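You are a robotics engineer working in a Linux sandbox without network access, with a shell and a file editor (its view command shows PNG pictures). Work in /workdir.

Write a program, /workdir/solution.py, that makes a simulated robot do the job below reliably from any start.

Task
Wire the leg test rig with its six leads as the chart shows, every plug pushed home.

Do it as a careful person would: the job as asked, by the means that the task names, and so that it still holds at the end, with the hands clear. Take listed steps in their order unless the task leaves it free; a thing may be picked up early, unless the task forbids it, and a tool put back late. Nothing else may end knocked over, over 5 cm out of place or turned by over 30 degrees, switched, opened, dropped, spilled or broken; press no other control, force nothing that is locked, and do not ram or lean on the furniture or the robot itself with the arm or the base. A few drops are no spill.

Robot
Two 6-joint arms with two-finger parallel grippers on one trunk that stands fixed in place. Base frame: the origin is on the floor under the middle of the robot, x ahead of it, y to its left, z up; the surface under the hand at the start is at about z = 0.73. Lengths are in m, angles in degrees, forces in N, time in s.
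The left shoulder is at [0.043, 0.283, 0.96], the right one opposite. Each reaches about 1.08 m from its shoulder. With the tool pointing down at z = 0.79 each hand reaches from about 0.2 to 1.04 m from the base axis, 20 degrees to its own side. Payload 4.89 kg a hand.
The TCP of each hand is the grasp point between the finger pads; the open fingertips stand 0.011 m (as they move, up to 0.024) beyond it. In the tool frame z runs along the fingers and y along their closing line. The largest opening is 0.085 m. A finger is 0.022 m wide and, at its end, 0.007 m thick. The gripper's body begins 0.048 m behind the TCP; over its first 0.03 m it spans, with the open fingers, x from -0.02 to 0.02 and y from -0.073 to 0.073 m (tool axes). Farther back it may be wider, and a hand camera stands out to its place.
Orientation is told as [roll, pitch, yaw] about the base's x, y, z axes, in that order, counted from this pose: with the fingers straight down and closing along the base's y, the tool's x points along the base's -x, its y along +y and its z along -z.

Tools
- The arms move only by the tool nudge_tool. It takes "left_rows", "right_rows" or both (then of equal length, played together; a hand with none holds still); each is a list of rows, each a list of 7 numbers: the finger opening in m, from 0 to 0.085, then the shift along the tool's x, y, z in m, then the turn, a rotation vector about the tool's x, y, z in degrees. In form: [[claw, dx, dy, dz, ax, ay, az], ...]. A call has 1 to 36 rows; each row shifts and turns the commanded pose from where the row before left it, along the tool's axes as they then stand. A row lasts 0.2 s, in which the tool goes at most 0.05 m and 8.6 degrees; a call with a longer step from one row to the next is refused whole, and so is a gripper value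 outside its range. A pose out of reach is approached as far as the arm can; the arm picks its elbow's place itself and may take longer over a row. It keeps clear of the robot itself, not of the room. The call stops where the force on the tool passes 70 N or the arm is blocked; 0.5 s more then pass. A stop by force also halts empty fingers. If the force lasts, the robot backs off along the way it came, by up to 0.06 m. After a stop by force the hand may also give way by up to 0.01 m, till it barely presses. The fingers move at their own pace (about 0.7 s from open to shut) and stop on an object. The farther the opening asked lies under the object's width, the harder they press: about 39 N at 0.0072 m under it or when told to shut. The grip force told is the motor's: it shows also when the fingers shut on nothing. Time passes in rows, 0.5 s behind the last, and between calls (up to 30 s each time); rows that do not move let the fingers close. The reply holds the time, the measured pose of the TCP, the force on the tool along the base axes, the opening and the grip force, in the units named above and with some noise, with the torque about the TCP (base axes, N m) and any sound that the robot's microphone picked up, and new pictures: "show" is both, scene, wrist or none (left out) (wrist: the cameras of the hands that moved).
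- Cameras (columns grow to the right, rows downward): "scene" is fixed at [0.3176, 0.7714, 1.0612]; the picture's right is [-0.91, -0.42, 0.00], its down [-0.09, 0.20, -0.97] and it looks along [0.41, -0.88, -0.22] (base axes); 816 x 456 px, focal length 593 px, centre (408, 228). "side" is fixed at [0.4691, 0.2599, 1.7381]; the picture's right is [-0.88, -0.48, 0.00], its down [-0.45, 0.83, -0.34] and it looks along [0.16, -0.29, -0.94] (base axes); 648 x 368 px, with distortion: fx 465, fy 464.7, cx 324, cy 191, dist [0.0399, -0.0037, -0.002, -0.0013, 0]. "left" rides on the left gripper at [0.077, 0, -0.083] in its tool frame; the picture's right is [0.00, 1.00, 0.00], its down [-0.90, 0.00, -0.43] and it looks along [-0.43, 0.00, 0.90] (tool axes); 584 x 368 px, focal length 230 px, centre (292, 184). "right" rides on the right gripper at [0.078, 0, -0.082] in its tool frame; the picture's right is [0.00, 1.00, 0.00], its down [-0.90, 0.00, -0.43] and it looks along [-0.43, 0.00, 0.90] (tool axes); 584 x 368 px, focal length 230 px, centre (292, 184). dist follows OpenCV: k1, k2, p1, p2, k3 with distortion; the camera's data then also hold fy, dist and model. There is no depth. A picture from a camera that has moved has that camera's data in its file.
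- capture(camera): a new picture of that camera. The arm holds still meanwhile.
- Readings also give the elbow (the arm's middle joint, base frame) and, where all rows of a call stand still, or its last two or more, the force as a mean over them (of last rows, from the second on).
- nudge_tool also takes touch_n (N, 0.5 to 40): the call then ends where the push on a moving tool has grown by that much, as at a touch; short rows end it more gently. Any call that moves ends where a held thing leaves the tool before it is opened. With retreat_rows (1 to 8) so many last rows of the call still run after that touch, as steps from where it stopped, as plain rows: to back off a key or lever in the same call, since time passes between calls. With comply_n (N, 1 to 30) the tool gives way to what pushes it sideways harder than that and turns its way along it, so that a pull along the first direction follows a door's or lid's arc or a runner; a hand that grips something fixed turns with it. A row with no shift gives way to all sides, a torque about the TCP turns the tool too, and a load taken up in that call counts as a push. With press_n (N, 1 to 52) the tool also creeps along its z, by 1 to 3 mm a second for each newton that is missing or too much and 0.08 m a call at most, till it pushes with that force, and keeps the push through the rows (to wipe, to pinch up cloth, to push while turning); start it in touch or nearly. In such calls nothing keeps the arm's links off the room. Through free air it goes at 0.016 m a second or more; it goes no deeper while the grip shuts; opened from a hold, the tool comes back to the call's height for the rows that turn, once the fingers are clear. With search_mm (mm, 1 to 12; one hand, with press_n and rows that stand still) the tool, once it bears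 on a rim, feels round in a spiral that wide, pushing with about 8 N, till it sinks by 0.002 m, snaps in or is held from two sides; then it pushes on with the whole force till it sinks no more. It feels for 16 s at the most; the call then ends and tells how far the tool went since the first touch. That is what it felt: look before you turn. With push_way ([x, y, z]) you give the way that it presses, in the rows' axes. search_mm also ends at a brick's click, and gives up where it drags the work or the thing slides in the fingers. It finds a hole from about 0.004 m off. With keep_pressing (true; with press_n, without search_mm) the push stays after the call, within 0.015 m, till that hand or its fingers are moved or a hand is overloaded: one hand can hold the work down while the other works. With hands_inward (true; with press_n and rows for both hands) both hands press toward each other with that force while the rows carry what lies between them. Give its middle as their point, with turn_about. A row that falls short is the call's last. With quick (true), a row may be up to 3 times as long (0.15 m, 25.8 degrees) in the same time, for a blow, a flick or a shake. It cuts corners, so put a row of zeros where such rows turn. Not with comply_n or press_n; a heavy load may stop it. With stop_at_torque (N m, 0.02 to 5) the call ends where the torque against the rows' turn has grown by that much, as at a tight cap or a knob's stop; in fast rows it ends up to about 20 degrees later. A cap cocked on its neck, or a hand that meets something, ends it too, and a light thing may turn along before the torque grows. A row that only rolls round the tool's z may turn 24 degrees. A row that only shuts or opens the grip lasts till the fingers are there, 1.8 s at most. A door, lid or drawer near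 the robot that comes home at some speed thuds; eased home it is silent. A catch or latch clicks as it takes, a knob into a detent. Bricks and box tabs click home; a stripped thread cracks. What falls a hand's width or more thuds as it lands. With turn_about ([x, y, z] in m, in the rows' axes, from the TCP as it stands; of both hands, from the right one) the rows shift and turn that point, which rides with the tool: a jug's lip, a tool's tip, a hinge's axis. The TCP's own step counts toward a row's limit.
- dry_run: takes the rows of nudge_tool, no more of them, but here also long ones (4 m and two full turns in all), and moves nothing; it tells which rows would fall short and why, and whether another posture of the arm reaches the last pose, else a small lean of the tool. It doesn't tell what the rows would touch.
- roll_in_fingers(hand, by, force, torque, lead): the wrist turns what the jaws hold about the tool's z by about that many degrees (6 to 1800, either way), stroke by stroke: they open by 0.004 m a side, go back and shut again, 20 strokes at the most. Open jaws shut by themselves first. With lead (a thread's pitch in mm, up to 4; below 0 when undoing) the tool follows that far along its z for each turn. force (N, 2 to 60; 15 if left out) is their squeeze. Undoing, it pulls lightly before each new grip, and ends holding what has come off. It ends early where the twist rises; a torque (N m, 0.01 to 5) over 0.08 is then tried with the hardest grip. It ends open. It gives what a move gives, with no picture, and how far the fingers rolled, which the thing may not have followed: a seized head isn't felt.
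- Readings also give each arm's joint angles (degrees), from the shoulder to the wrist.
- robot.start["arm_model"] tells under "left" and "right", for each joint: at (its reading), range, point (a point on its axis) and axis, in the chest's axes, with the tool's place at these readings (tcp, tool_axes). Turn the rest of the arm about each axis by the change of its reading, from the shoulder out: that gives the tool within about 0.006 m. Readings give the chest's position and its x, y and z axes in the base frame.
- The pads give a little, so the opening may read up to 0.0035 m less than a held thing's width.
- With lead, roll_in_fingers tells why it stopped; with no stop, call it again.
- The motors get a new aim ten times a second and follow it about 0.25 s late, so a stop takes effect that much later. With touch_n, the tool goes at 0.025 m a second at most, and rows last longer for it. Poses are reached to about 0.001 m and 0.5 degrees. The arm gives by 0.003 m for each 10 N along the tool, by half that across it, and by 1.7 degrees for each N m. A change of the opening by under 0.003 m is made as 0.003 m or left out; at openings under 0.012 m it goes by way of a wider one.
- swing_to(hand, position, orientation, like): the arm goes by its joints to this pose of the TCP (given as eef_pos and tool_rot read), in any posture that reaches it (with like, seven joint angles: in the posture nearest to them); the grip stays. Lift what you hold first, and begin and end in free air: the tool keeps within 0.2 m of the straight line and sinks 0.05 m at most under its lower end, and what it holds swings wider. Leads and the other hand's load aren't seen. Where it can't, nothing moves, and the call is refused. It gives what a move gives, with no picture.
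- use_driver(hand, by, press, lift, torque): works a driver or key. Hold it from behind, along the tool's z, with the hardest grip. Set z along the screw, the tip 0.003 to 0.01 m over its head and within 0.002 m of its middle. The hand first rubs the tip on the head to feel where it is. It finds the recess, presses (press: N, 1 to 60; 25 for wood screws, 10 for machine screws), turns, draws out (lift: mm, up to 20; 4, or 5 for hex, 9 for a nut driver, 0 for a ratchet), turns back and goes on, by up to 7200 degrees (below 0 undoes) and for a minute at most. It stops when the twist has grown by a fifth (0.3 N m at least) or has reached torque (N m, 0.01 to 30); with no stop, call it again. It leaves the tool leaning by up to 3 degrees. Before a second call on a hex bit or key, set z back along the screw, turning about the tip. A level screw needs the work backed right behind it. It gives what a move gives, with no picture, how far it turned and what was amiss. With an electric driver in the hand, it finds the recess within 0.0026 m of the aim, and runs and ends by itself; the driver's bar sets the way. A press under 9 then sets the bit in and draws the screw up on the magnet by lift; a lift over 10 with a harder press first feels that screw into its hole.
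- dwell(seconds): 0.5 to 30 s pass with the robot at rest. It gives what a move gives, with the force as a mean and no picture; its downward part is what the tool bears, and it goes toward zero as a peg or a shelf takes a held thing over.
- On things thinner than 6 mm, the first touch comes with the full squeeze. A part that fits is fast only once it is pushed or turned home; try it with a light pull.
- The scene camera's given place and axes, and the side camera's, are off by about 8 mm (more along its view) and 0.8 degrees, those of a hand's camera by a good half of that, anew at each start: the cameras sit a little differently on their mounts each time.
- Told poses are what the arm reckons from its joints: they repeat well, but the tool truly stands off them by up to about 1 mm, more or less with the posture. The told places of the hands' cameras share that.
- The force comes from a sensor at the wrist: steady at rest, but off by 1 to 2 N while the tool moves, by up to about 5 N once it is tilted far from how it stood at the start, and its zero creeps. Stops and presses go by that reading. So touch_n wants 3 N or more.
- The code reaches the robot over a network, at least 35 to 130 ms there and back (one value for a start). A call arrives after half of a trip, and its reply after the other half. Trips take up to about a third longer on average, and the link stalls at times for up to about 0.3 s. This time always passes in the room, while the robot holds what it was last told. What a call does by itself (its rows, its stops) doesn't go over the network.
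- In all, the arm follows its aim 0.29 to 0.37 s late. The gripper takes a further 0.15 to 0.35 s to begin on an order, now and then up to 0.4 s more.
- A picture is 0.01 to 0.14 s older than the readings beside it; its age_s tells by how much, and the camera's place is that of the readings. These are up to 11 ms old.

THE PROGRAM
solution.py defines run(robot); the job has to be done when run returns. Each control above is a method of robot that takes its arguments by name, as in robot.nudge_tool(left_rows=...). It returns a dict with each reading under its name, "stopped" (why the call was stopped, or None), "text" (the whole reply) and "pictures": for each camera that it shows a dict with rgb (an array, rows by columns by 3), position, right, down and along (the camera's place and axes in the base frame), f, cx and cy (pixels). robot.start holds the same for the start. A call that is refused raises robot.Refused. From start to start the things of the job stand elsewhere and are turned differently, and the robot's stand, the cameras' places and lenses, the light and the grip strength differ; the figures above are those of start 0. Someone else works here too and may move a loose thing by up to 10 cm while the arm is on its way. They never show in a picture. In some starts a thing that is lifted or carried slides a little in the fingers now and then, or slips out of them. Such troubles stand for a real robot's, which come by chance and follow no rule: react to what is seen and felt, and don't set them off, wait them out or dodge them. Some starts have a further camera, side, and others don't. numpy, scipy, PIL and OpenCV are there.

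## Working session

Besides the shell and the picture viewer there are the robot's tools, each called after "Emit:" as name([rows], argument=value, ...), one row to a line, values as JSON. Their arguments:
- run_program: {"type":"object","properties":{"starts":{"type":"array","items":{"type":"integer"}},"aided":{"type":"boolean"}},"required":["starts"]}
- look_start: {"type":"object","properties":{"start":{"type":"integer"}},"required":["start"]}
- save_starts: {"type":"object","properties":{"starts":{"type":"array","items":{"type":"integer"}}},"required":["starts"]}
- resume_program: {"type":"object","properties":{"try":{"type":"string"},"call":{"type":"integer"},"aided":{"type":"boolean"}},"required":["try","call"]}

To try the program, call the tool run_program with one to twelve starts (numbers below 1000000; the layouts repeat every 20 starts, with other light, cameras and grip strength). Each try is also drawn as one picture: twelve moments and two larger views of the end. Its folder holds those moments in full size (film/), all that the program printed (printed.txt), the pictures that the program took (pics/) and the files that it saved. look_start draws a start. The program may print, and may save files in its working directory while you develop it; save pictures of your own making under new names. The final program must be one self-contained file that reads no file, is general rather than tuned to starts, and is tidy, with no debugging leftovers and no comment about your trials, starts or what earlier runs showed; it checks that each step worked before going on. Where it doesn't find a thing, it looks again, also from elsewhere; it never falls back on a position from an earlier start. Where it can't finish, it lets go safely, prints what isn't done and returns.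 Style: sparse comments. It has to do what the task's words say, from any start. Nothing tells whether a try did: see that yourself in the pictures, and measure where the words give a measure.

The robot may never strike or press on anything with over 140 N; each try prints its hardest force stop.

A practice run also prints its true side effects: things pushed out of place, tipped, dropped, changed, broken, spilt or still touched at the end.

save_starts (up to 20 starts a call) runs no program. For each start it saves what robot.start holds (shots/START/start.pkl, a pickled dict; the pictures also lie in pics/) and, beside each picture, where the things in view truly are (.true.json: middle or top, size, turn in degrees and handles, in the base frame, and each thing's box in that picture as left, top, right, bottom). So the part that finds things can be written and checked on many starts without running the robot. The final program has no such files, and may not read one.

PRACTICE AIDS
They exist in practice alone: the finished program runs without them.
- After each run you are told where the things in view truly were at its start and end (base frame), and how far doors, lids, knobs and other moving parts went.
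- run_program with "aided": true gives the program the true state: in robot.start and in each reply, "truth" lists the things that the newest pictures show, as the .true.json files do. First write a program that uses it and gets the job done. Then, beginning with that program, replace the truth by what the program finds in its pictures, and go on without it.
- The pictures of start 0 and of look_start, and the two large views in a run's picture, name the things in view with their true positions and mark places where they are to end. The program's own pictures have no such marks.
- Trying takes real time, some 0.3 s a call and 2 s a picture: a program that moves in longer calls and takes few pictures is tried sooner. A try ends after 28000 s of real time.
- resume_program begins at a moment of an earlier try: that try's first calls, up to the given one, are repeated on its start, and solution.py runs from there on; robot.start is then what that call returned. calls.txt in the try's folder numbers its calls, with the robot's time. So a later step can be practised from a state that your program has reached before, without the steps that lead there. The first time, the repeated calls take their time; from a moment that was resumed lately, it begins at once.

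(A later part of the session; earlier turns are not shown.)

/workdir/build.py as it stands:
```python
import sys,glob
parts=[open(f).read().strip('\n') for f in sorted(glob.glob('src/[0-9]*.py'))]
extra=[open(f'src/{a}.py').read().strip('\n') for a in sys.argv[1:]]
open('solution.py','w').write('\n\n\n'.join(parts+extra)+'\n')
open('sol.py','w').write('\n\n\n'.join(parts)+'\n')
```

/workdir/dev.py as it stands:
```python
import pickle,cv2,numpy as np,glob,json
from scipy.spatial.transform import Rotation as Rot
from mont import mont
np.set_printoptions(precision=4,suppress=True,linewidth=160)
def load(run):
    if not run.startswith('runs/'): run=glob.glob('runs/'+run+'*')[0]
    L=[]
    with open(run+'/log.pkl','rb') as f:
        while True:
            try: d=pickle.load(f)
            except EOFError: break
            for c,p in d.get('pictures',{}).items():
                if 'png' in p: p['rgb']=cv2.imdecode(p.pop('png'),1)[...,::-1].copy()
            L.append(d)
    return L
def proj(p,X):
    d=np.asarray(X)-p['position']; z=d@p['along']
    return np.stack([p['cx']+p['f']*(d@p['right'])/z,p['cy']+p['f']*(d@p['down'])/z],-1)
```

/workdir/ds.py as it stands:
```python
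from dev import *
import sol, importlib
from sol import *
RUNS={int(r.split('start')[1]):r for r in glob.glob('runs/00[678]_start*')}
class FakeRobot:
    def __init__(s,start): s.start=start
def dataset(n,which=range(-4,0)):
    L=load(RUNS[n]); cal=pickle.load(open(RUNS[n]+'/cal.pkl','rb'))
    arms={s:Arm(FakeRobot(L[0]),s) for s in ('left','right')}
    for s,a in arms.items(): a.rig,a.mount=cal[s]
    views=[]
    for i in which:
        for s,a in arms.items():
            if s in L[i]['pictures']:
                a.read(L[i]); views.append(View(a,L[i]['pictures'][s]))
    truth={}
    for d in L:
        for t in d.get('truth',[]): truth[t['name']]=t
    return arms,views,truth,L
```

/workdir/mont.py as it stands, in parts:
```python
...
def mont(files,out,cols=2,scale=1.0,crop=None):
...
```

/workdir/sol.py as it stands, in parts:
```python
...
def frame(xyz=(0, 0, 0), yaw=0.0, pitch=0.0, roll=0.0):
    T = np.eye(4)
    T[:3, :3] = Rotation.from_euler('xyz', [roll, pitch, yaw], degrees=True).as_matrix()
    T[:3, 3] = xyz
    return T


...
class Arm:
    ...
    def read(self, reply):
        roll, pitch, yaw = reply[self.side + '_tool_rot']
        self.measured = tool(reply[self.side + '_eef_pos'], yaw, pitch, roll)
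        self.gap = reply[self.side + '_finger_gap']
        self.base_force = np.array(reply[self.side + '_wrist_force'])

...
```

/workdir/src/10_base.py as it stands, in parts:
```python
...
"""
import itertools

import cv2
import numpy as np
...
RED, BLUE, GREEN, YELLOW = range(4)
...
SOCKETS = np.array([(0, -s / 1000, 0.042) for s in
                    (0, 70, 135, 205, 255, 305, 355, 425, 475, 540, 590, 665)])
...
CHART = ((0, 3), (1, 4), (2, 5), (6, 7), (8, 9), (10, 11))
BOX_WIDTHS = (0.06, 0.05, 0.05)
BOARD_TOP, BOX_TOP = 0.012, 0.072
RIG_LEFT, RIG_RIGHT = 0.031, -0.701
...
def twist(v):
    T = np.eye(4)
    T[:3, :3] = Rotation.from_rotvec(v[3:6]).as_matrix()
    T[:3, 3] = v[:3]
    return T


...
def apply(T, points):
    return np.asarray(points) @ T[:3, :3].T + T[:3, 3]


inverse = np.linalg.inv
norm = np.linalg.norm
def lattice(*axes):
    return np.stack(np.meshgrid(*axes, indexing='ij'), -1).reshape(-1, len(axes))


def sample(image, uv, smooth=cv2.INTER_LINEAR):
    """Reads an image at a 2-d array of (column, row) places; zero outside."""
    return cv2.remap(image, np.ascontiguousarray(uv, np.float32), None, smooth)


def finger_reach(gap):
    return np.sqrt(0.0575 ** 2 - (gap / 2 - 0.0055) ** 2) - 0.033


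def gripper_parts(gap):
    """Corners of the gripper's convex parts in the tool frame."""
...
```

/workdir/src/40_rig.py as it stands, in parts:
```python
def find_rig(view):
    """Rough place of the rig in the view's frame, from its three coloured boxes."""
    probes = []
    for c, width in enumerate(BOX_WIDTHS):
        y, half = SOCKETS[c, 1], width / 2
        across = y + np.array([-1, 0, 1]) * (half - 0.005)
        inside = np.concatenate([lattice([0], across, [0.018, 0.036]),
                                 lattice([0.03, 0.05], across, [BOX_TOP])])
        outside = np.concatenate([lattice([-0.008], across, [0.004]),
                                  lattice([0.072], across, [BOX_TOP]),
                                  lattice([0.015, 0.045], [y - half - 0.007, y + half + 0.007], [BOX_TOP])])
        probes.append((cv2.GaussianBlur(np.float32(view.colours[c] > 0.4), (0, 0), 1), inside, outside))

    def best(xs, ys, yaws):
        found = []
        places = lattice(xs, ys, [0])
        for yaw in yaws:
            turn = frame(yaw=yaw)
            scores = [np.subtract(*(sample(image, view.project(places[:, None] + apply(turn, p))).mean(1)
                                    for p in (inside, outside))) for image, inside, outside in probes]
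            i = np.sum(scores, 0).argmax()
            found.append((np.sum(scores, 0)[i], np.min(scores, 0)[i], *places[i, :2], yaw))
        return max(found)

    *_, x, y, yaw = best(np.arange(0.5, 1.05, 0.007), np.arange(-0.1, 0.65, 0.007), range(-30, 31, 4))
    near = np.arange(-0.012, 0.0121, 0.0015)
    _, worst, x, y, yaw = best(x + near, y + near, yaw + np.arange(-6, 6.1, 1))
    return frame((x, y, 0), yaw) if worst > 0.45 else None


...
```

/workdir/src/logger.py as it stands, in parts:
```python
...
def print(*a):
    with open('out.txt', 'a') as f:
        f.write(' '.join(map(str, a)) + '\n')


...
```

View /workdir/v/a.png

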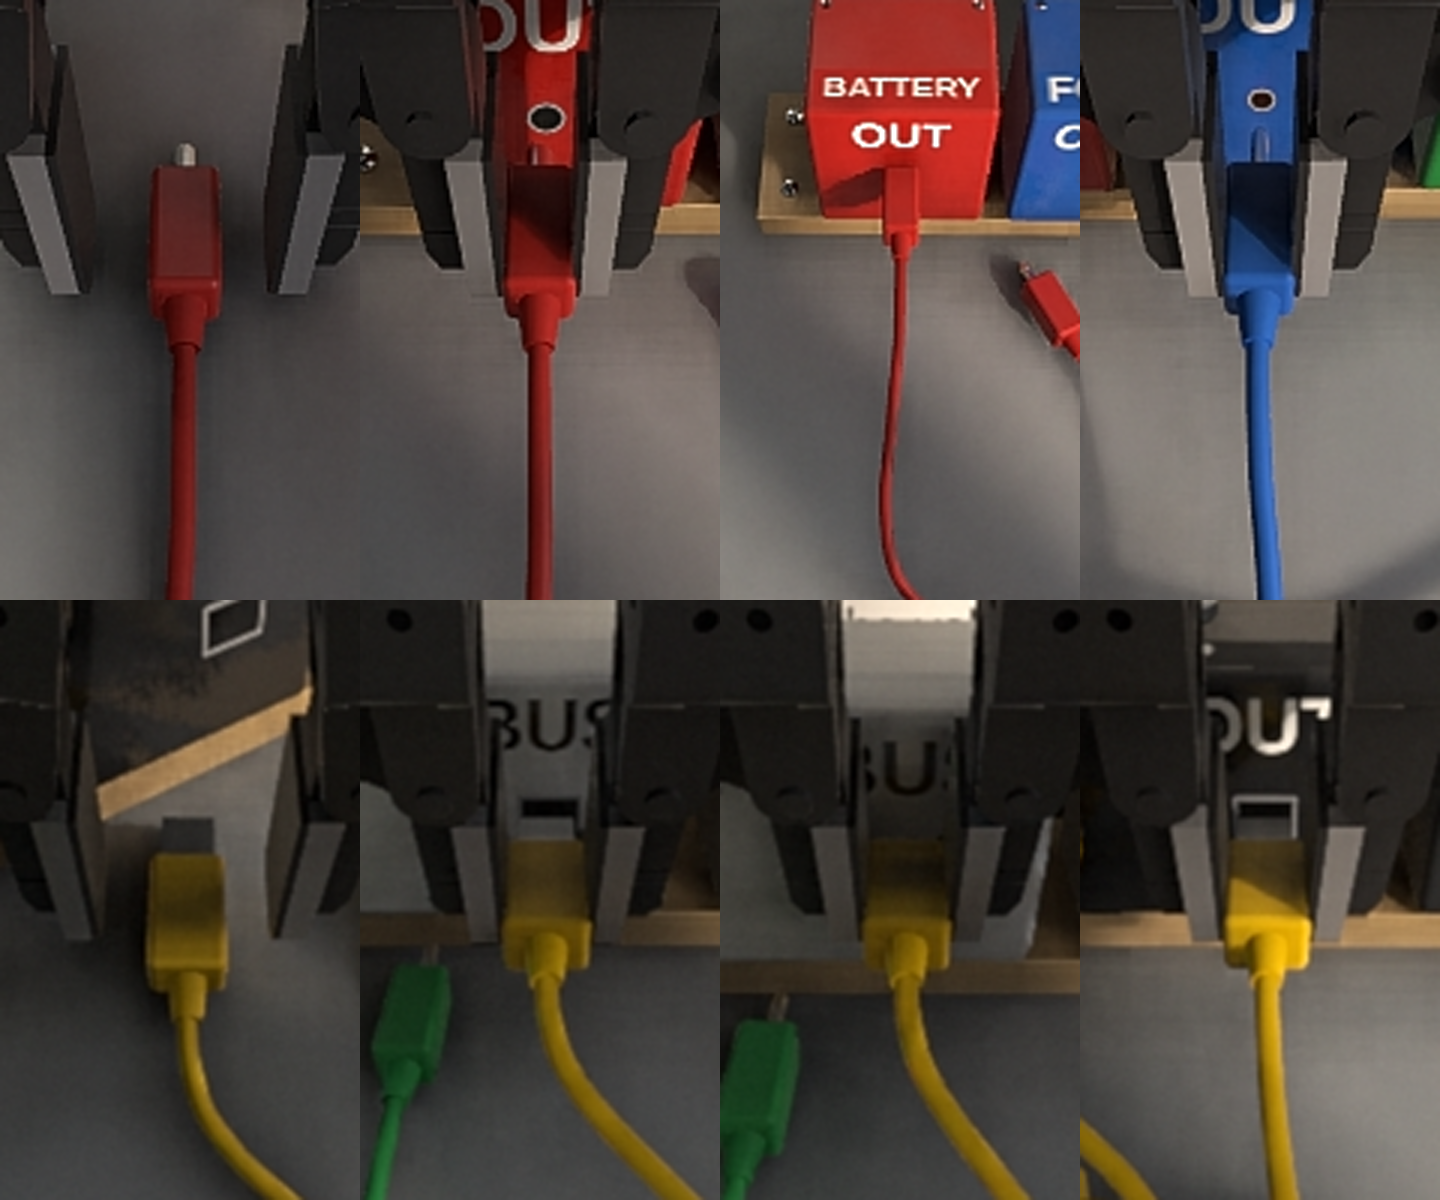

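```bash
cd /workdir && cat > src/20_view.py <<'EOF'
def colour_strengths(rgb, free):
    """How strongly each pixel shows each lead colour, from 0 (grey) to 1."""
    image = cv2.GaussianBlur(rgb.astype(np.float32), (0, 0), 0.5)
    plain = image[free][::7]
    plain = plain[(plain.max(1) < 245) & (plain.min(1) > 12)]
    if len(plain) > 100:
        image /= np.median(plain / plain.mean(1, keepdims=True), axis=0)
    r, g, b = np.moveaxis(image, -1, 0)
    strengths = np.stack([(r - np.maximum(g, b)) / 0.72, (b - (r + g) / 2) / 0.58,
                          (g - (r + b) / 2) / 0.62, ((r + g) / 2 - b) / 0.75])
    strengths /= image.max(2) + 6
    hue = cv2.cvtColor(image, cv2.COLOR_RGB2HSV)[..., 0]
    for c, (middle, width) in enumerate(((0, 22), (220, 35), (130, 45), (48, 24))):
        strengths[c] *= abs((hue - middle + 180) % 360 - 180) < width
    return np.clip(strengths, 0, 1)


class View:
    """A picture of a hand's camera."""

    def __init__(self, arm, picture):
        self.arm, self.rgb = arm, picture['rgb']
        self.told = np.eye(4)
        self.told[:3] = np.stack([picture[k] for k in ('right', 'down', 'along', 'position')], 1)
        self.f, self.centre = picture['f'], np.array([picture['cx'], picture['cy']])
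        self.size = np.array(self.rgb.shape[1::-1])
        self.hand, self.gap = arm.pose, arm.gap
        self.refresh()
        self.free = self.cover([apply(self.hand, p) for p in gripper_parts(self.gap)], 3) == 0
        self.colours = colour_strengths(self.rgb, self.free)

    def refresh(self):
        self.camera = inverse(self.arm.rig) @ self.told @ twist(self.arm.mount)
        self.to_camera = inverse(self.camera)

    def project(self, points, to_camera=None):
        p = apply(self.to_camera if to_camera is None else to_camera, points)
        return self.centre + self.f * p[..., :2] / np.maximum(p[..., 2:], 0.005)

    def cover(self, parts, margin=0):
        mask = np.zeros(self.rgb.shape[:2], np.uint8)
        for part in parts:
            if apply(self.to_camera, part)[:, 2].max() > 0.005:
                hull = cv2.convexHull(np.round(self.project(part) * 4).astype(np.int32))
                cv2.fillConvexPoly(mask, hull, 1, shift=2)
        return cv2.dilate(mask, np.ones((2 * margin + 1,) * 2, np.uint8))

    @cached_property
    def leads(self):
        """For each colour, where a lead shows and where one could show."""
        shown, known = self.colours.copy(), np.stack([self.free] * 4).astype(np.float32)
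        board = self.cover([lattice((-0.012, 0.09), (y, y + 0.1), (0, BOARD_TOP))
                            for y in np.arange(RIG_RIGHT - 0.035, RIG_LEFT, 0.1)], 1) > 0
        shown[YELLOW, board] = np.clip((shown[YELLOW, board] - 0.55) / 0.4, 0, 1)
        others = [np.delete(shown, c, 0).max(0) for c in range(4)]
        rig = self.cover([box_corners(box) for box in BOXES], 2)
        for c in range(4):
            hidden = cv2.dilate(np.uint8(others[c] > 0.4) & ~rig, np.ones((3, 3), np.uint8))
            known[c] *= (hidden == 0) | (shown[c] > 0.5)
            if c != YELLOW:
                known[c] *= 1 - self.cover([box_corners(BOXES[c])], 2)
        return shown, known
EOF
python3 - <<'EOF'
import re
s=open('/workdir/src/10_base.py').read()
s=s.replace("import itertools\n","import itertools\nfrom functools import cached_property\n")
s=s.replace("BOX_WIDTHS = (0.06, 0.05, 0.05)\n","""BOXES = ((-0.03, 0.03), (-0.095, -0.045), (-0.16, -0.11), (-0.385, -0.175),
         (-0.5, -0.4), (-0.615, -0.515), (-0.7, -0.63))
""")
s=s.replace("def finger_reach(gap):","""def box_corners(box):
    return lattice((0, 0.062), box, (BOARD_TOP, BOX_TOP))


def finger_reach(gap):""")
open('/workdir/src/10_base.py','w').write(s)
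s=open('/workdir/src/40_rig.py').read()
s=s.replace("""    for c, width in enumerate(BOX_WIDTHS):
        y, half = SOCKETS[c, 1], width / 2
""","""    for c in (RED, BLUE, GREEN):
        y, half = np.mean(BOXES[c]), np.ptp(BOXES[c]) / 2
""")
open('/workdir/src/40_rig.py','w').write(s)
EOF
python3 build.py && python3 - <<'EOF'
from ds import *
ims=[]
for n,i in ((3,(0,)),(9,(1,)),(14,(0,)),(17,(1,))):
    arms,views,truth,L=dataset(n,which=[-4-2])
    v=views[i[0]]
    im=cv2.resize(v.rgb[...,::-1].copy(),None,fx=2,fy=2,interpolation=cv2.INTER_CUBIC)
    parts=[box_corners(b) for b in BOXES]+[lattice((-0.012, 0.09), (RIG_RIGHT-.02,RIG_LEFT+.02), (0, BOARD_TOP))]
    for p in parts:
        for a in p:
            for b in p:
                if (a!=b).sum()==1:
                    q=v.project(np.linspace(a,b,30))*2+0.5
                    for u in q: 
                        if 0<=u[0]<im.shape[1] and 0<=u[1]<im.shape[0]: im[int(u[1]),int(u[0])]=(255,0,255)
    ims.append(im[::-1,::-1][100:440])
mont(ims,'v/a.png',1,1.0)
EOF
```

```text
(no output)
```

View /workdir/v/a.png

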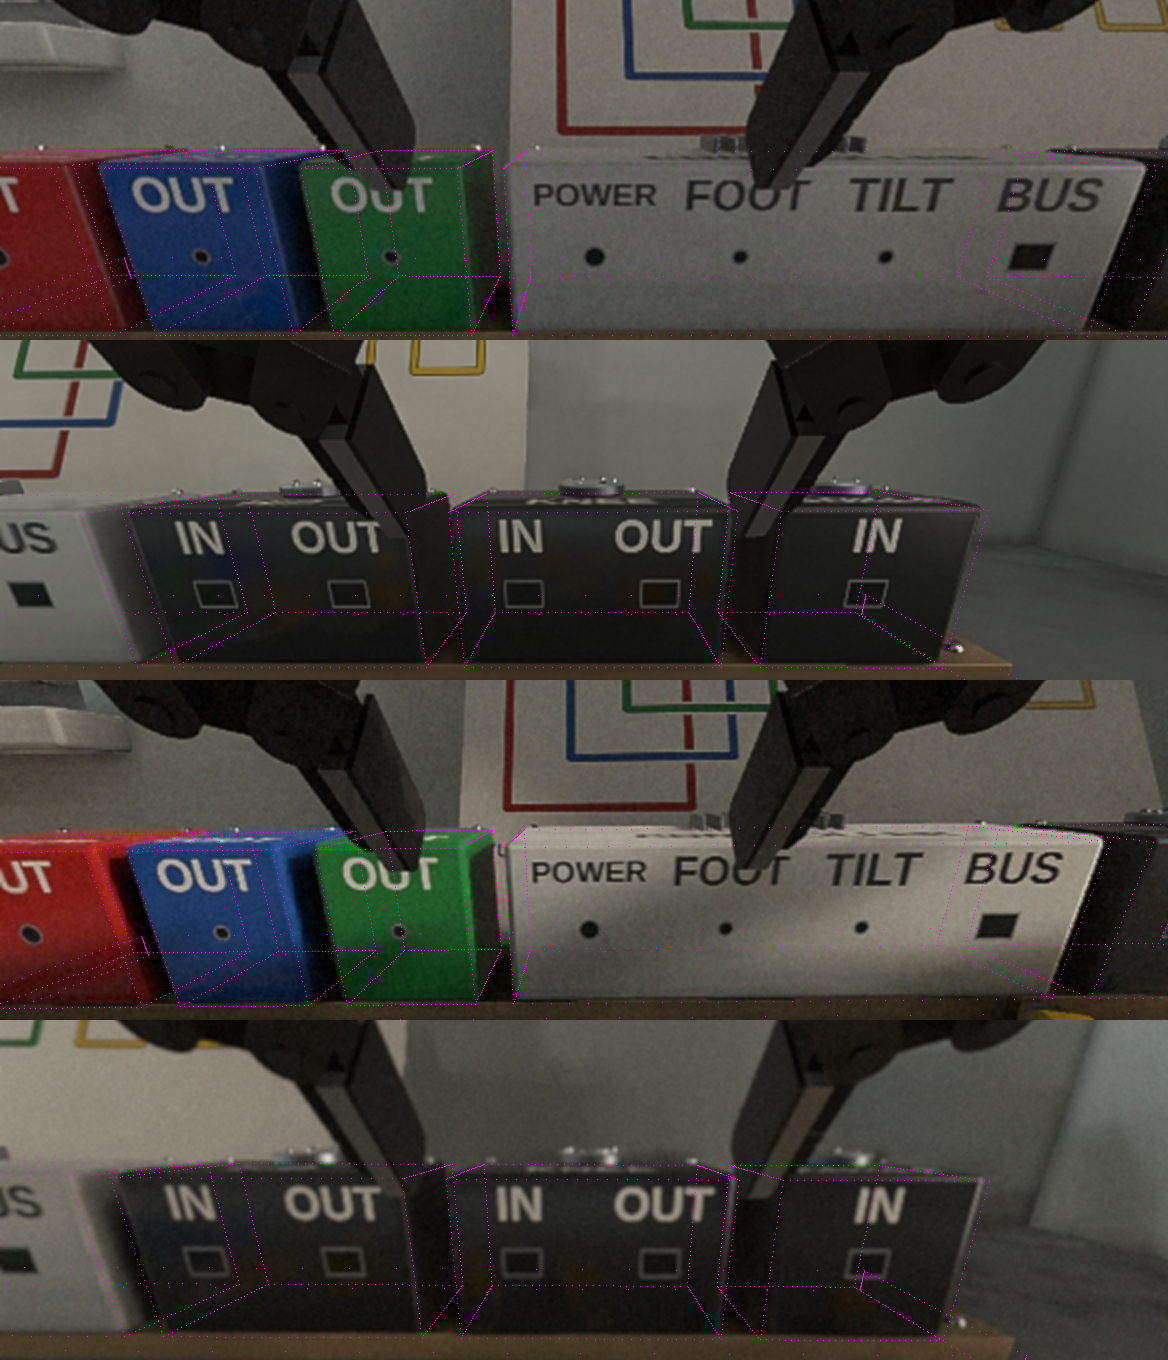

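```bash
cd /workdir && sed -i 's/lattice((-0.012, 0.09), (y, y + 0.1), (0, BOARD_TOP))/lattice((-0.005, 0.07), (y, y + 0.1), (0, BOARD_TOP))/' src/20_view.py && cat > src/50_plug.py <<'EOF'
# A plug's frame lies in the middle of its body, with x toward the pin.
BODY, THICK, TAIL = 0.027, 0.013, 0.0235
WIDE = (0.013, 0.013, 0.013, 0.016)
PIN = (0.0095, 0.014, 0.014, 0.013)


@cache
def plug_parts(colour):
    half, bevel = np.array([BODY, WIDE[colour], THICK]) / 2, 0.0009
    corners = lattice((-1, 1), (-1, 1), (-1, 1))
    body = np.concatenate([corners * (half - bevel * (1 - axis)) for axis in np.eye(3)])
    relief = np.array([(x, radius * np.cos(t), radius * np.sin(t)) for t in np.arange(8) * np.pi / 4
                       for x, radius in ((-BODY / 2, 0.004), (-TAIL, 0.0027))])
    return body, relief


def outline(colour, pose, view):
    """Points of a plug along its outline in a view, and the outline's normals there."""
    parts = plug_parts(colour)
    stub = lattice((-TAIL + 0.001, -TAIL - 0.006), (-0.0025, 0.0025), (-0.0025, 0.0025))
    hulls = []
    for part in (*parts, stub):
        uv = view.project(apply(pose, part))
        order = cv2.convexHull(uv.astype(np.float32), returnPoints=False)[:, 0]
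        along = np.roll(uv[order], -1, 0) - uv[order]
        length = norm(along, axis=1)
        hulls.append((part[order], uv[order], along[:, ::-1] * (1, -1) / (length[:, None] + 1e-9), length))
    points, normals = [], []
    for k, (corners, _, normal, length) in enumerate(hulls[:2]):
        edge = np.repeat(np.arange(len(corners)), np.int32(length / 1.7))
        share = (np.arange(len(edge)) - np.searchsorted(edge, edge) + 0.5) / np.int32(length / 1.7)[edge]
        p = corners[edge] + share[:, None] * (np.roll(corners, -1, 0) - corners)[edge]
        uv, keep = view.project(apply(pose, p)), np.ones(len(p), bool)
        for _, others, outward, _ in hulls[:k] + hulls[k + 1:]:
            keep &= ((uv[:, None] - others) * outward).sum(2).max(1, initial=-9) > 1.5
        points.append(p[keep])
        normals.append(normal[edge][keep])
    return np.concatenate(points), np.concatenate(normals)


def edge_offsets(view, colour, uv, normals, reach):
    """How far outside each place the colour ends (nan: it does not), and which places can be judged."""
    steps = np.arange(-reach - 2, reach + 2.1, 0.5)
    shown, known = (sample(image[colour], uv[:, None] + steps[:, None] * normals[:, None])
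                    for image in view.leads)
    high = ndimage.maximum_filter1d(shown, 6, axis=1, origin=2)
    low = ndimage.minimum_filter1d(shown, 6, axis=1, origin=-3)
    level = (high + low) / 2
    falls = (shown[:, :-1] >= level[:, :-1]) & (shown[:, 1:] < level[:, 1:])
    falls &= (high - low)[:, :-1] > np.maximum(0.3, 0.55 * high[:, :-1])
    falls &= ndimage.minimum_filter1d(known, 6, axis=1)[:, :-1] > 0.5
    over = shown - level
    places = steps[:-1] + 0.5 * over[:, :-1] / (over[:, :-1] - over[:, 1:] + 1e-6)
    places = np.where(falls & (abs(places) <= reach), places, np.inf)
    offsets = places[np.arange(len(uv)), abs(places).argmin(1)]
    return np.where(np.isinf(offsets), np.nan, offsets), known[:, abs(steps) <= 1.5].min(1) > 0.5


def fit_plug(colour, start, views, spread=(0.005, 0.005, 0.004, 0.15, 0.2, 0.3), reaches=(4, 4, 3, 2, 2)):
    """Fits a plug's pose to the views; gives it with the share of its outline that is matched."""
    x, spread = np.zeros(6), np.array(spread)
    views = [v for v in views if apply(v.to_camera, start[:3, 3])[2] > 0.03
             and norm(v.camera[:3, 3] - start[:3, 3]) < 0.4]
    for reach in reaches:
        pose = start @ twist(x)
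        slopes, misses, matched, judged = [np.diag(1 / spread)], [-x / spread], 0, 10
        for view in views:
            points, normals = outline(colour, pose, view)
            if not len(points):
                continue
            uv = view.project(apply(pose, points))
            offsets, valid = edge_offsets(view, colour, uv, normals, reach)
            found = np.isfinite(offsets)
            slope = np.stack([((view.project(apply(start @ twist(x + step), points)) - uv) * normals).sum(1)
                              for step in np.eye(6) * 1e-5], 1)[found] / 1e-5
            offsets = offsets[found]
            if len(offsets) > 12:
                offsets = offsets - np.clip(np.mean(offsets), -0.6, 0.6) * (reach < 4)
            weight = 0.8 / np.sqrt(1 + (offsets / (0.25 * reach)) ** 2)
            slopes.append(slope * weight[:, None])
            misses.append(offsets * weight)
            matched += (abs(offsets) < 0.9).sum()
            judged += (valid | found).sum()
        x = x + np.linalg.lstsq(np.concatenate(slopes), np.concatenate(misses), rcond=None)[0]
    return start @ twist(x), matched / judged
EOF
cat > src/55_scene.py <<'EOF'
GRID_ORIGIN = np.array([-0.44, -0.9, 0.002])
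GRID_STEP = np.array([0.002, 0.002, 0.003])
GRID_SHAPE = (220, 570, 20)


def carve(views):
    """For each colour, how surely each cell of the room before the rig holds a lead."""
    hits, misses = np.zeros((2, GRID_SHAPE[2], *GRID_SHAPE[:2], 4), np.float32)
    cells = GRID_ORIGIN[:2] + lattice(*map(range, GRID_SHAPE[:2])).reshape(*GRID_SHAPE[:2], 2) * GRID_STEP[:2]
    for view in views:
        shown, known = (np.moveaxis(image, 0, -1) for image in view.leads)
        hit = np.clip(cv2.dilate(shown, np.ones((2, 2), np.uint8)) / 0.3 - 0.7, 0, 1)
        hit = np.clip(shown / 0.3 - 0.6, 0, 1)
        far = np.hypot(norm(cells - view.camera[:2, 3], axis=2), view.camera[2, 3])
        weight = np.clip((0.48 - far) / 0.12, 0, 1).astype(np.float32)[..., None]
        lens = np.array([[view.f, 0, view.centre[0]], [0, view.f, view.centre[1]], [0, 0, 1]]) @ view.to_camera[:3]
        images = [np.ascontiguousarray(known * part) for part in (hit, 1 - hit)]
        for k in range(GRID_SHAPE[2]):
            plane = np.array([[0, GRID_STEP[0], GRID_ORIGIN[0]], [GRID_STEP[1], 0, GRID_ORIGIN[1]],
                              [0, 0, GRID_ORIGIN[2] + k * GRID_STEP[2]], [0, 0, 1]])
            for total, image in zip((hits, misses), images):
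                total[k] += weight * cv2.warpPerspective(image, lens @ plane, GRID_SHAPE[1::-1],
                                                         flags=cv2.INTER_LINEAR | cv2.WARP_INVERSE_MAP)
    return (np.exp(-2.5 * misses ** 2 / (0.6 + 0.1 * hits)) * np.clip(hits - 0.8, 0, 1)).transpose(3, 1, 2, 0)


def read_grid(grid, points):
    cells = (np.asarray(points) - GRID_ORIGIN) / GRID_STEP
    return ndimage.map_coordinates(grid, np.moveaxis(cells, -1, 0), order=1, mode='nearest')
EOF
sed -i 's/from functools import cached_property/from functools import cache, cached_property/' src/10_base.py
python3 build.py && cat > t2.py <<'EOF'
from ds import *
import time,sys
PAL=np.array([(40,40,230),(230,90,30),(60,200,40),(20,210,240)],np.float32)
def top(vol):
    m=vol.max(3)
    im=np.clip(np.einsum('cij,ck->ijk',m,PAL),0,255).astype(np.uint8)
    return im[::-1,::-1].copy()
def height(vol):
    o=vol.max(0)>0.5
    h=(o*np.arange(1,21)).max(2)
    im=cv2.applyColorMap(np.uint8(h*12),cv2.COLORMAP_TURBO); im[h==0]=0
    return im[::-1,::-1].copy()
if __name__=='__main__':
    ims=[]
    for n in (0,4,13,17,19):
        arms,views,truth,L=dataset(n)
        t=time.time(); vol=carve(views); print(time.time()-t)
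        ims+=[top(vol)[:190,60:500],height(vol)[:190,60:500]]
    mont(ims,'v/a.png',2,1.6)
EOF
python3 t2.py
```

```text
0.8280749320983887
0.7183868885040283
0.859053373336792
0.7425031661987305
1.1038758754730225
```

View /workdir/v/a.png

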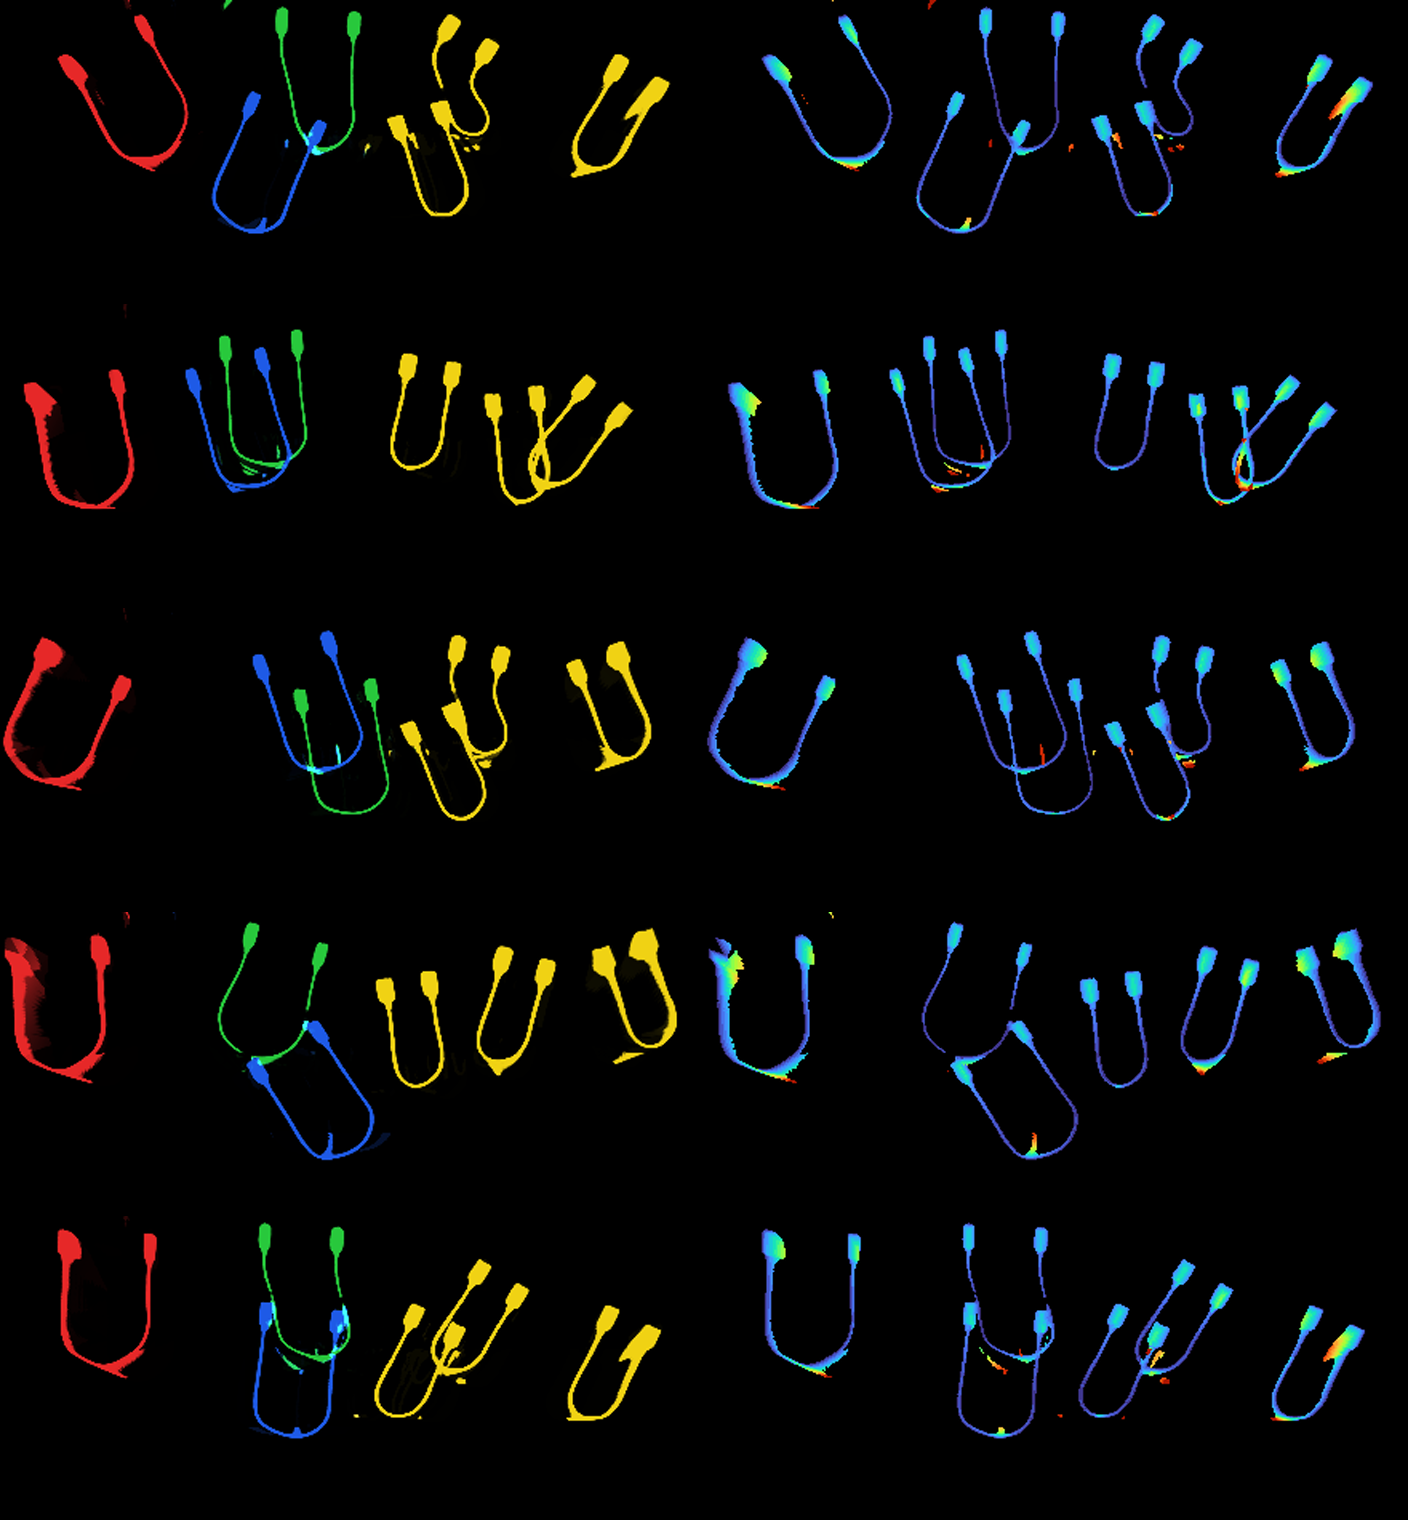

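```bash
cd /workdir && cat > src/55_scene.py <<'EOF'
GRID_ORIGIN = np.array([-0.44, -0.9, 0.002])
GRID_STEP = np.array([0.002, 0.002, 0.003])
GRID_SHAPE = (220, 570, 21)
CABLE = (0.30, 0.28, 0.28, 0.2)


def carve(views):
    """For each colour, how surely each cell of the room before the rig holds a lead."""
    hits, misses = np.zeros((2, GRID_SHAPE[2], *GRID_SHAPE[:2], 4), np.float32)
    cells = GRID_ORIGIN[:2] + lattice(*map(range, GRID_SHAPE[:2])).reshape(*GRID_SHAPE[:2], 2) * GRID_STEP[:2]
    for view in views:
        shown, known = (np.moveaxis(image, 0, -1) for image in view.leads)
        hit = np.clip(shown / 0.3 - 0.6, 0, 1)
        images = [np.ascontiguousarray(known * part) for part in (hit, 1 - hit)]
        far = np.hypot(norm(cells - view.camera[:2, 3], axis=2), view.camera[2, 3])
        weight = np.clip((0.5 - far) / 0.12, 0, 1).astype(np.float32)[..., None]
        lens = np.array([[view.f, 0, view.centre[0]], [0, view.f, view.centre[1]], [0, 0, 1]]) @ view.to_camera[:3]
        for k in range(GRID_SHAPE[2]):
            plane = np.array([[0, GRID_STEP[0], GRID_ORIGIN[0]], [GRID_STEP[1], 0, GRID_ORIGIN[1]],
                              [0, 0, GRID_ORIGIN[2] + k * GRID_STEP[2]], [0, 0, 1]])
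            for total, image in zip((hits, misses), images):
                total[k] += weight * cv2.warpPerspective(image, lens @ plane, GRID_SHAPE[1::-1],
                                                         flags=cv2.INTER_LINEAR | cv2.WARP_INVERSE_MAP)
    room = np.exp(-2.5 * misses ** 2 / (0.6 + 0.25 * hits)) * np.clip(hits - 0.8, 0, 1)
    return np.ascontiguousarray(room.transpose(3, 1, 2, 0))


def read_grid(grid, points):
    cells = (np.asarray(points) - GRID_ORIGIN) / GRID_STEP
    return ndimage.map_coordinates(grid, np.moveaxis(cells, -1, 0), order=1, mode='nearest')


def heading(pose):
    return np.degrees(np.arctan2(pose[1, 0], pose[0, 0]))


class Plug:
    def __init__(self, colour, pose, match=1.0, socket=None):
        self.colour, self.pose, self.match, self.socket = colour, pose, match, socket
        self.mate, self.cable = None, np.zeros((0, 3))

    @property
    def place(self):
        return self.pose[:3, 3]

    @property
    def tail(self):
        return apply(self.pose, (-TAIL, 0, 0))

    def holds(self, points, margin=0.0):
        local = abs(apply(inverse(self.pose), points))
        return (local < np.array([BODY, WIDE[self.colour], THICK]) / 2 + margin).all(-1)

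    def points(self):
        body = lattice(np.linspace(-1, 1, 7), (-1, 0, 1), (-1, 1)) * (BODY, WIDE[self.colour], THICK) / 2
        ends = lattice((-TAIL, -0.018, BODY / 2 + PIN[self.colour] / 2, BODY / 2 + PIN[self.colour]), (-0.003, 0.003), (0.003,))
        return apply(self.pose, np.concatenate([body, ends]))


def find_plugs(colour, room, views, known, count):
    """The loose plugs of a colour: blobs of a plug's shape whose outline fits in the views."""
    half = WIDE[colour] / 2
    inside = lattice(np.linspace(-0.011, 0.011, 5), (0.0025 - half, 0, half - 0.0025), [0])
    tail = lattice((-0.017, -0.021, -0.025), [0], [0])
    outside = np.concatenate([lattice((-0.008, 0, 0.008), (-half - 0.003, half + 0.003), [0]),
                              lattice([0.0175], (-0.004, 0, 0.004), [0]),
                              lattice((-0.019, -0.024), (-0.0075, 0.0075), [0])])
    core = ndimage.uniform_filter(room, (5, 5, 3), mode='nearest')[:, :, 1:]
    places = GRID_ORIGIN + (np.argwhere(core > 0.55) + (0, 0, 1)) * GRID_STEP
    yaws = np.arange(-180, 180, 12)
    turns = [frame(yaw=yaw) for yaw in yaws]
    scores = np.array([sum(weight * read_grid(room, places[:, None] + apply(turn, points)).mean(1)
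                           for weight, points in ((1, inside), (0.4, tail), (-0.9, outside))) for turn in turns])
    yaws, scores = yaws[scores.argmax(0)], scores.max(0) - 4 * abs(places[:, 2] - THICK / 2)
    for plug in known:
        scores[plug.holds(places, 0.004)] = 0
    found = []
    for _ in range(2 * count + 3):
        if not len(scores) or scores.max() < 0.45:
            break
        i = scores.argmax()
        plug = Plug(colour, *fit_plug(colour, frame(places[i], yaws[i]), views))
        if plug.match < 0.7:
            other = Plug(colour, *fit_plug(colour, frame(places[i], yaws[i] + 180), views))
            plug = max(plug, other, key=lambda p: p.match)
        scores[norm(places - places[i], axis=1) < 0.006] = 0
        if plug.match > 0.4:
            found.append(plug)
        if plug.match > 0.6:
            scores[plug.holds(places, 0.005)] = 0
    plugs = []
    for plug in sorted(found, key=lambda p: -p.match):
        if not any(other.holds(plug.place, 0.004) for other in plugs + known):
            plugs.append(plug)
    return plugs[:count]


def trace_cable(plug, room, others):
    """Follows a plug's cable by beam search; gives, for each other plug, the best way to it and its score."""
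    step, length = 0.005, CABLE[plug.colour]
    turns = np.radians(lattice((-27, -15, -7, 0, 7, 15, 27), (-20, -9, 0, 9, 20)))
    bending = (turns ** 2 * (2.2, 3)).sum(1)
    back = -plug.pose[:3, 0]
    places, scores = plug.tail[None], np.zeros(1)
    angles = np.array([[np.arctan2(back[1], back[0]), np.arcsin(back[2])]])
    history, best = [(places, None)], {other: (-np.inf, 0, 0) for other in others}
    for n in range(1, int(1.15 * length / step)):
        angles = (angles[:, None] + turns).reshape(-1, 2)
        parents = np.repeat(np.arange(len(places)), len(turns))
        ways = np.stack([np.cos(angles[:, 0]), np.sin(angles[:, 0]), np.tan(np.clip(angles[:, 1], -1.3, 1.3))], 1)
        ways *= np.cos(np.clip(angles[:, 1:], -1.3, 1.3))
        places = places[parents] + step * ways
        angles[places[:, 2] < 0.002, 1] *= 0.3
        places[:, 2] = np.maximum(places[:, 2], 0.002)
        scores = (scores[:, None] - bending * (0.25 if n == 1 else 1)).ravel()
        scores += read_grid(room, places) - 1 - 0.7 * places[:, 2]
        order = np.argsort(-scores)[:4000]
        cells = np.floor(np.c_[places[order] / 0.003, angles[order] / 0.25]).astype(np.int64)
        keep = order[np.sort(np.unique(cells @ 1000 ** np.arange(5), return_index=True)[1])[:350]]
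        places, angles, scores, ways = places[keep], angles[keep], scores[keep], ways[keep]
        history.append((places, parents[keep]))
        for other in others:
            ends = (scores - norm(places - other.tail, axis=1) / 0.003 - 5 * (1 - ways @ other.pose[:3, 0])
                    - ((n * step - length) / 0.02) ** 2)
            best[other] = max(best[other], (ends.max(), n, ends.argmax()))
    found = {}
    for other, (score, n, i) in best.items():
        way = []
        for places, parents in history[n::-1]:
            way.append(places[i])
            i = i if parents is None else parents[i]
        found[other] = score, np.array(way[::-1])
    return found


def pairings(plugs):
    if len(plugs) < 2:
        yield []
        return
    if len(plugs) % 2:
        yield from pairings(plugs[1:])
    for k in range(1, len(plugs)):
        for rest in pairings(plugs[1:k] + plugs[k + 1:]):
            yield [(plugs[0], plugs[k])] + rest


def join_plugs(plugs, room):
    """Pairs the plugs of one colour by their cables; gives the worst cable's score."""
    room = ndimage.gaussian_filter(room, (0.6, 0.6, 0.4), mode='nearest') * 1.15
    room = np.minimum(room, 1)
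    cells = np.argwhere(room > 0.7)
    for plug in plugs:
        room[tuple(cells[plug.holds(GRID_ORIGIN + cells * GRID_STEP, 0.002)].T)] = 0.7
    traces = {plug: trace_cable(plug, room, [p for p in plugs if p is not plug]) for plug in plugs}
    links = {(a, b): max(traces[a][b], (traces[b][a][0], traces[b][a][1][::-1]), key=lambda t: t[0])
             for a, b in itertools.combinations(plugs, 2)}
    ranked = sorted(pairings(plugs), key=lambda pairs: -sum(links[pair][0] for pair in pairs))
    for a, b in ranked[0]:
        a.mate, b.mate = b, a
        a.cable = links[a, b][1]
        b.cable = a.cable[::-1]
        a.trace = b.trace = links[a, b][0]
    return [round(sum(links[pair][0] for pair in pairs), 1) for pairs in ranked[:2]]
EOF
python3 build.py && cat > t3.py <<'EOF'
from ds import *
from t2 import top,PAL
import time,sys
def draw(vol,plugs,S=2):
    im=cv2.resize(top(vol)//3,None,fx=S,fy=S)
    def px(p): 
        c=(np.asarray(p)-GRID_ORIGIN)/GRID_STEP
        return np.int32(np.stack([(GRID_SHAPE[1]-0.5-c[...,1])*S,(GRID_SHAPE[0]-0.5-c[...,0])*S],-1))
    for k in range(12): cv2.circle(im,tuple(px(SOCKETS[k]).tolist()),4,(255,255,255),-1)
    for p in plugs:
        col=tuple(map(int,PAL[p.colour]))
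        w=WIDE[p.colour]/2
        cv2.polylines(im,[px(apply(p.pose,[(-.0135,-w,0),(.0135,-w,0),(.0135+PIN[p.colour],0,0),(.0135,w,0),(-.0135,w,0)]))],True,(255,255,255) if p.socket is not None else col,1)
        for a,b in zip(p.cable[:-1],p.cable[1:]):
            cv2.line(im,tuple(px(a).tolist()),tuple(px(b).tolist()),col if a[2]<0.012 else (255,255,255),1)
    return im
if __name__=='__main__':
    ims=[]
    for n in map(int,sys.argv[1:]):
        arms,views,truth,L=dataset(n)
        t=time.time(); vol=carve(views); plugs=[]; sc=[]
        for c in range(4):
            ps=find_plugs(c,vol[c],views,[],6 if c==3 else 2); plugs+=ps
        t1=time.time()
        for c in range(4): sc.append(join_plugs([p for p in plugs if p.colour==c],vol[c]))
        T=[t for t in L[-1]['truth'] if 'plug' in t['name']]+[t for t in L[0]['truth'] if 'plug' in t['name']]
        errs=[]
        for p in plugs:
            c=apply(arms['left' if p.place[1]>-.33 else 'right'].rig,apply(p.pose,((PIN[p.colour]-.01)/2,0,0)))
            q=min(T,key=lambda t:norm(c-t['centre']))
            if norm(c-q['centre'])<.02: errs.append([*((c-q['centre'])*1000),(heading(p.pose)-q['yaw']-90+180)%360-180])
        errs=np.array(errs)
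        print(n,'t %.1f %.1f'%(t1-t,time.time()-t1),len(plugs),'match',np.round(sorted(p.match for p in plugs)[:3],2),'err',errs.mean(0).round(1),abs(errs-errs.mean(0)).max(0).round(1),'z',np.round(np.sort([p.place[2]*1000 for p in plugs])[[0,-1]],1),'L',[len(p.cable)*5-5 for p in plugs[::2]],'sc',np.concatenate(sc))
        ims.append(draw(vol,plugs)[:380,120:1000])
    mont(ims[:8],'v/a.png',2,1.0)
EOF
python3 t3.py 0 4 13 17 19 14 9 15 1 2 3 5 6 7 8 10 11 12 16 18
```

```text
0 t 2.7 1.7 12 match [0.65 0.73 0.8 ] err [-1.1 -0.2 -0.1  0.3] [1.8 1.8 0.9 1. ] z [6.2 6.9] L [315, 310, 310, 220, 220, 220] sc [ -6.4  -6.8 -12.5 -36.  -65.1]
4 t 2.3 1.7 12 match [0.74 0.79 0.8 ] err [-0.4 -0.   0.3  0.7] [1.1 1.3 0.6 1.3] z [6.6 7.9] L [315, 310, 310, 220, 220, 220] sc [ -5.2  -8.6 -15.2 -29.  -33.2]
13 t 2.6 1.6 12 match [0.62 0.79 0.8 ] err [-0.1  1.2 -0.1  0.9] [1.8 1.  1.  1.2] z [6. 7.] L [315, 310, 310, 220, 220, 220] sc [ -4.2  -9.1 -15.9 -35.6 -57.6]
17 t 2.4 1.6 12 match [0.67 0.67 0.72] err [0.  0.6 0.3 0.1] [1.  1.8 0.6 1.4] z [6.  8.1] L [315, 310, 310, 220, 220, 220] sc [ -3.4  -7.  -16.8 -28.7 -68.6]
19 t 2.6 1.5 12 match [0.74 0.85 0.89] err [-0.   1.3  0.3  0.1] [0.9 1.5 1.2 0.8] z [5.9 7. ] L [315, 310, 310, 220, 220, 220] sc [ -4.9  -7.6 -17.6 -28.7 -47.5]
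14 t 2.8 1.7 12 match [0.63 0.77 0.77] err [-0.5 -0.2  0.5  0.4] [1.8 2.3 1.1 1. ] z [6.3 7.5] L [315, 310, 310, 220, 170, 155] sc [ -3.8 -13.4 -14.2 -64.1 -64.4]
9 t 2.7 1.5 12 match [0.62 0.88 0.91] err [-0.1 -0.2  0.8  0.3] [1.2 1.1 1.4 0.6] z [6.1 8. ] L [315, 310, 310, 220, 220, 220] sc [ -5.3  -7.7 -13.  -35.9 -53.9]
15 t 2.8 1.7 12 match [0.57 0.81 0.83] err [-0.2  0.4  0.3  0.8] [1.4 1.1 0.8 1.4] z [5.8 7.6] L [315, 310, 310, 220, 220, 220] sc [ -4.  -17.1 -14.1 -37.1 -67.4]
1 t 2.5 1.6 12 match [0.87 0.89 0.9 ] err [-0.6  0.2  0.5  0.2] [1.2 0.5 0.5 0.7] z [6.3 7. ] L [315, 310, 310, 220, 220, 220] sc [ -4.8  -8.3 -14.6 -30.2 -83.5]
2 t 2.6 1.5 12 match [0.74 0.77 0.78] err [-0.4  1.  -0.1  0.2] [0.6 1.4 1.7 1.7] z [5.5 7.4] L [315, 310, 310, 220, 220, 220] sc [-18.1  -9.7 -11.4 -35.5 -66.9]
3 t 2.2 1.6 12 match [0.76 0.78 0.81] err [-0.4 -0.7  0.2  0.4] [0.9 1.3 0.6 1.2] z [5.9 7.7] L [315, 310, 310, 220, 220, 220] sc [ -5.7  -6.  -11.7 -40.2 -79.3]
5 t 2.1 1.6 12 match [0.81 0.82 0.83] err [-0.2  1.   0.3  0.9] [1.1 0.9 1.2 0.6] z [5.6 6.9] L [315, 310, 310, 220, 220, 220] sc [ -5.3  -8.  -15.1 -30.1 -65.7]
6 t 2.4 1.7 12 match [0.83 0.85 0.86] err [ 0.  -0.2  0.3  0.5] [1.2 0.6 1.2 1.1] z [4.9 6.6] L [315, 310, 310, 220, 220, 220] sc [-17.8  -8.5 -14.  -35.  -81.7]
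7 t 2.8 1.6 12 match [0.66 0.72 0.76] err [-0.9 -0.4  0.3  0.6] [1.4 0.8 1.  0.9] z [6.2 7.2] L [315, 310, 310, 220, 220, 220] sc [-26.5  -7.8 -15.6 -29.6 -64.1]
8 t 2.3 1.6 12 match [0.81 0.82 0.87] err [-1.2  0.3  0.4  0.3] [0.8 1.9 0.8 1.2] z [5.3 7. ] L [315, 310, 310, 220, 220, 220] sc [ -8.1 -11.9 -13.6 -29.2 -64. ]
10 t 2.5 1.6 12 match [0.69 0.7  0.72] err [-0.3 -0.3  0.2  1.2] [1.7 0.8 1.3 0.9] z [5.8 7. ] L [315, 310, 310, 220, 220, 220] sc [ -4.5 -20.2 -13.2 -39.8 -68.3]
11 t 2.5 1.9 12 match [0.77 0.78 0.8 ] err [0.5 0.3 0.6 0.9] [1.7 1.  1.  1.3] z [5.8 6.9] L [315, 310, 310, 220, 220, 220] sc [ -4.4  -7.  -12.  -33.3 -79.6]
12 t 2.6 1.9 12 match [0.85 0.86 0.87] err [-0.4  0.  -0.1  0.2] [1.1 0.9 0.8 1. ] z [6.3 6.9] L [310, 310, 310, 220, 220, 220] sc [-31.6  -7.5 -12.9 -29.4 -94.2]
16 t 2.5 1.5 12 match [0.69 0.79 0.83] err [-1.2  0.9  0.4  0.8] [0.6 1.6 1.4 1.6] z [6.2 7.6] L [315, 310, 310, 220, 220, 220] sc [-24.1  -8.5 -15.6 -29.6 -44.2]
18 t 2.4 1.7 12 match [0.87 0.87 0.87] err [-1.   0.2  0.5  0.4] [0.7 1.7 0.4 1. ] z [6.3 7.3] L [315, 310, 310, 220, 220, 220] sc [ -8.4  -7.8 -13.  -30.  -69.1]
```

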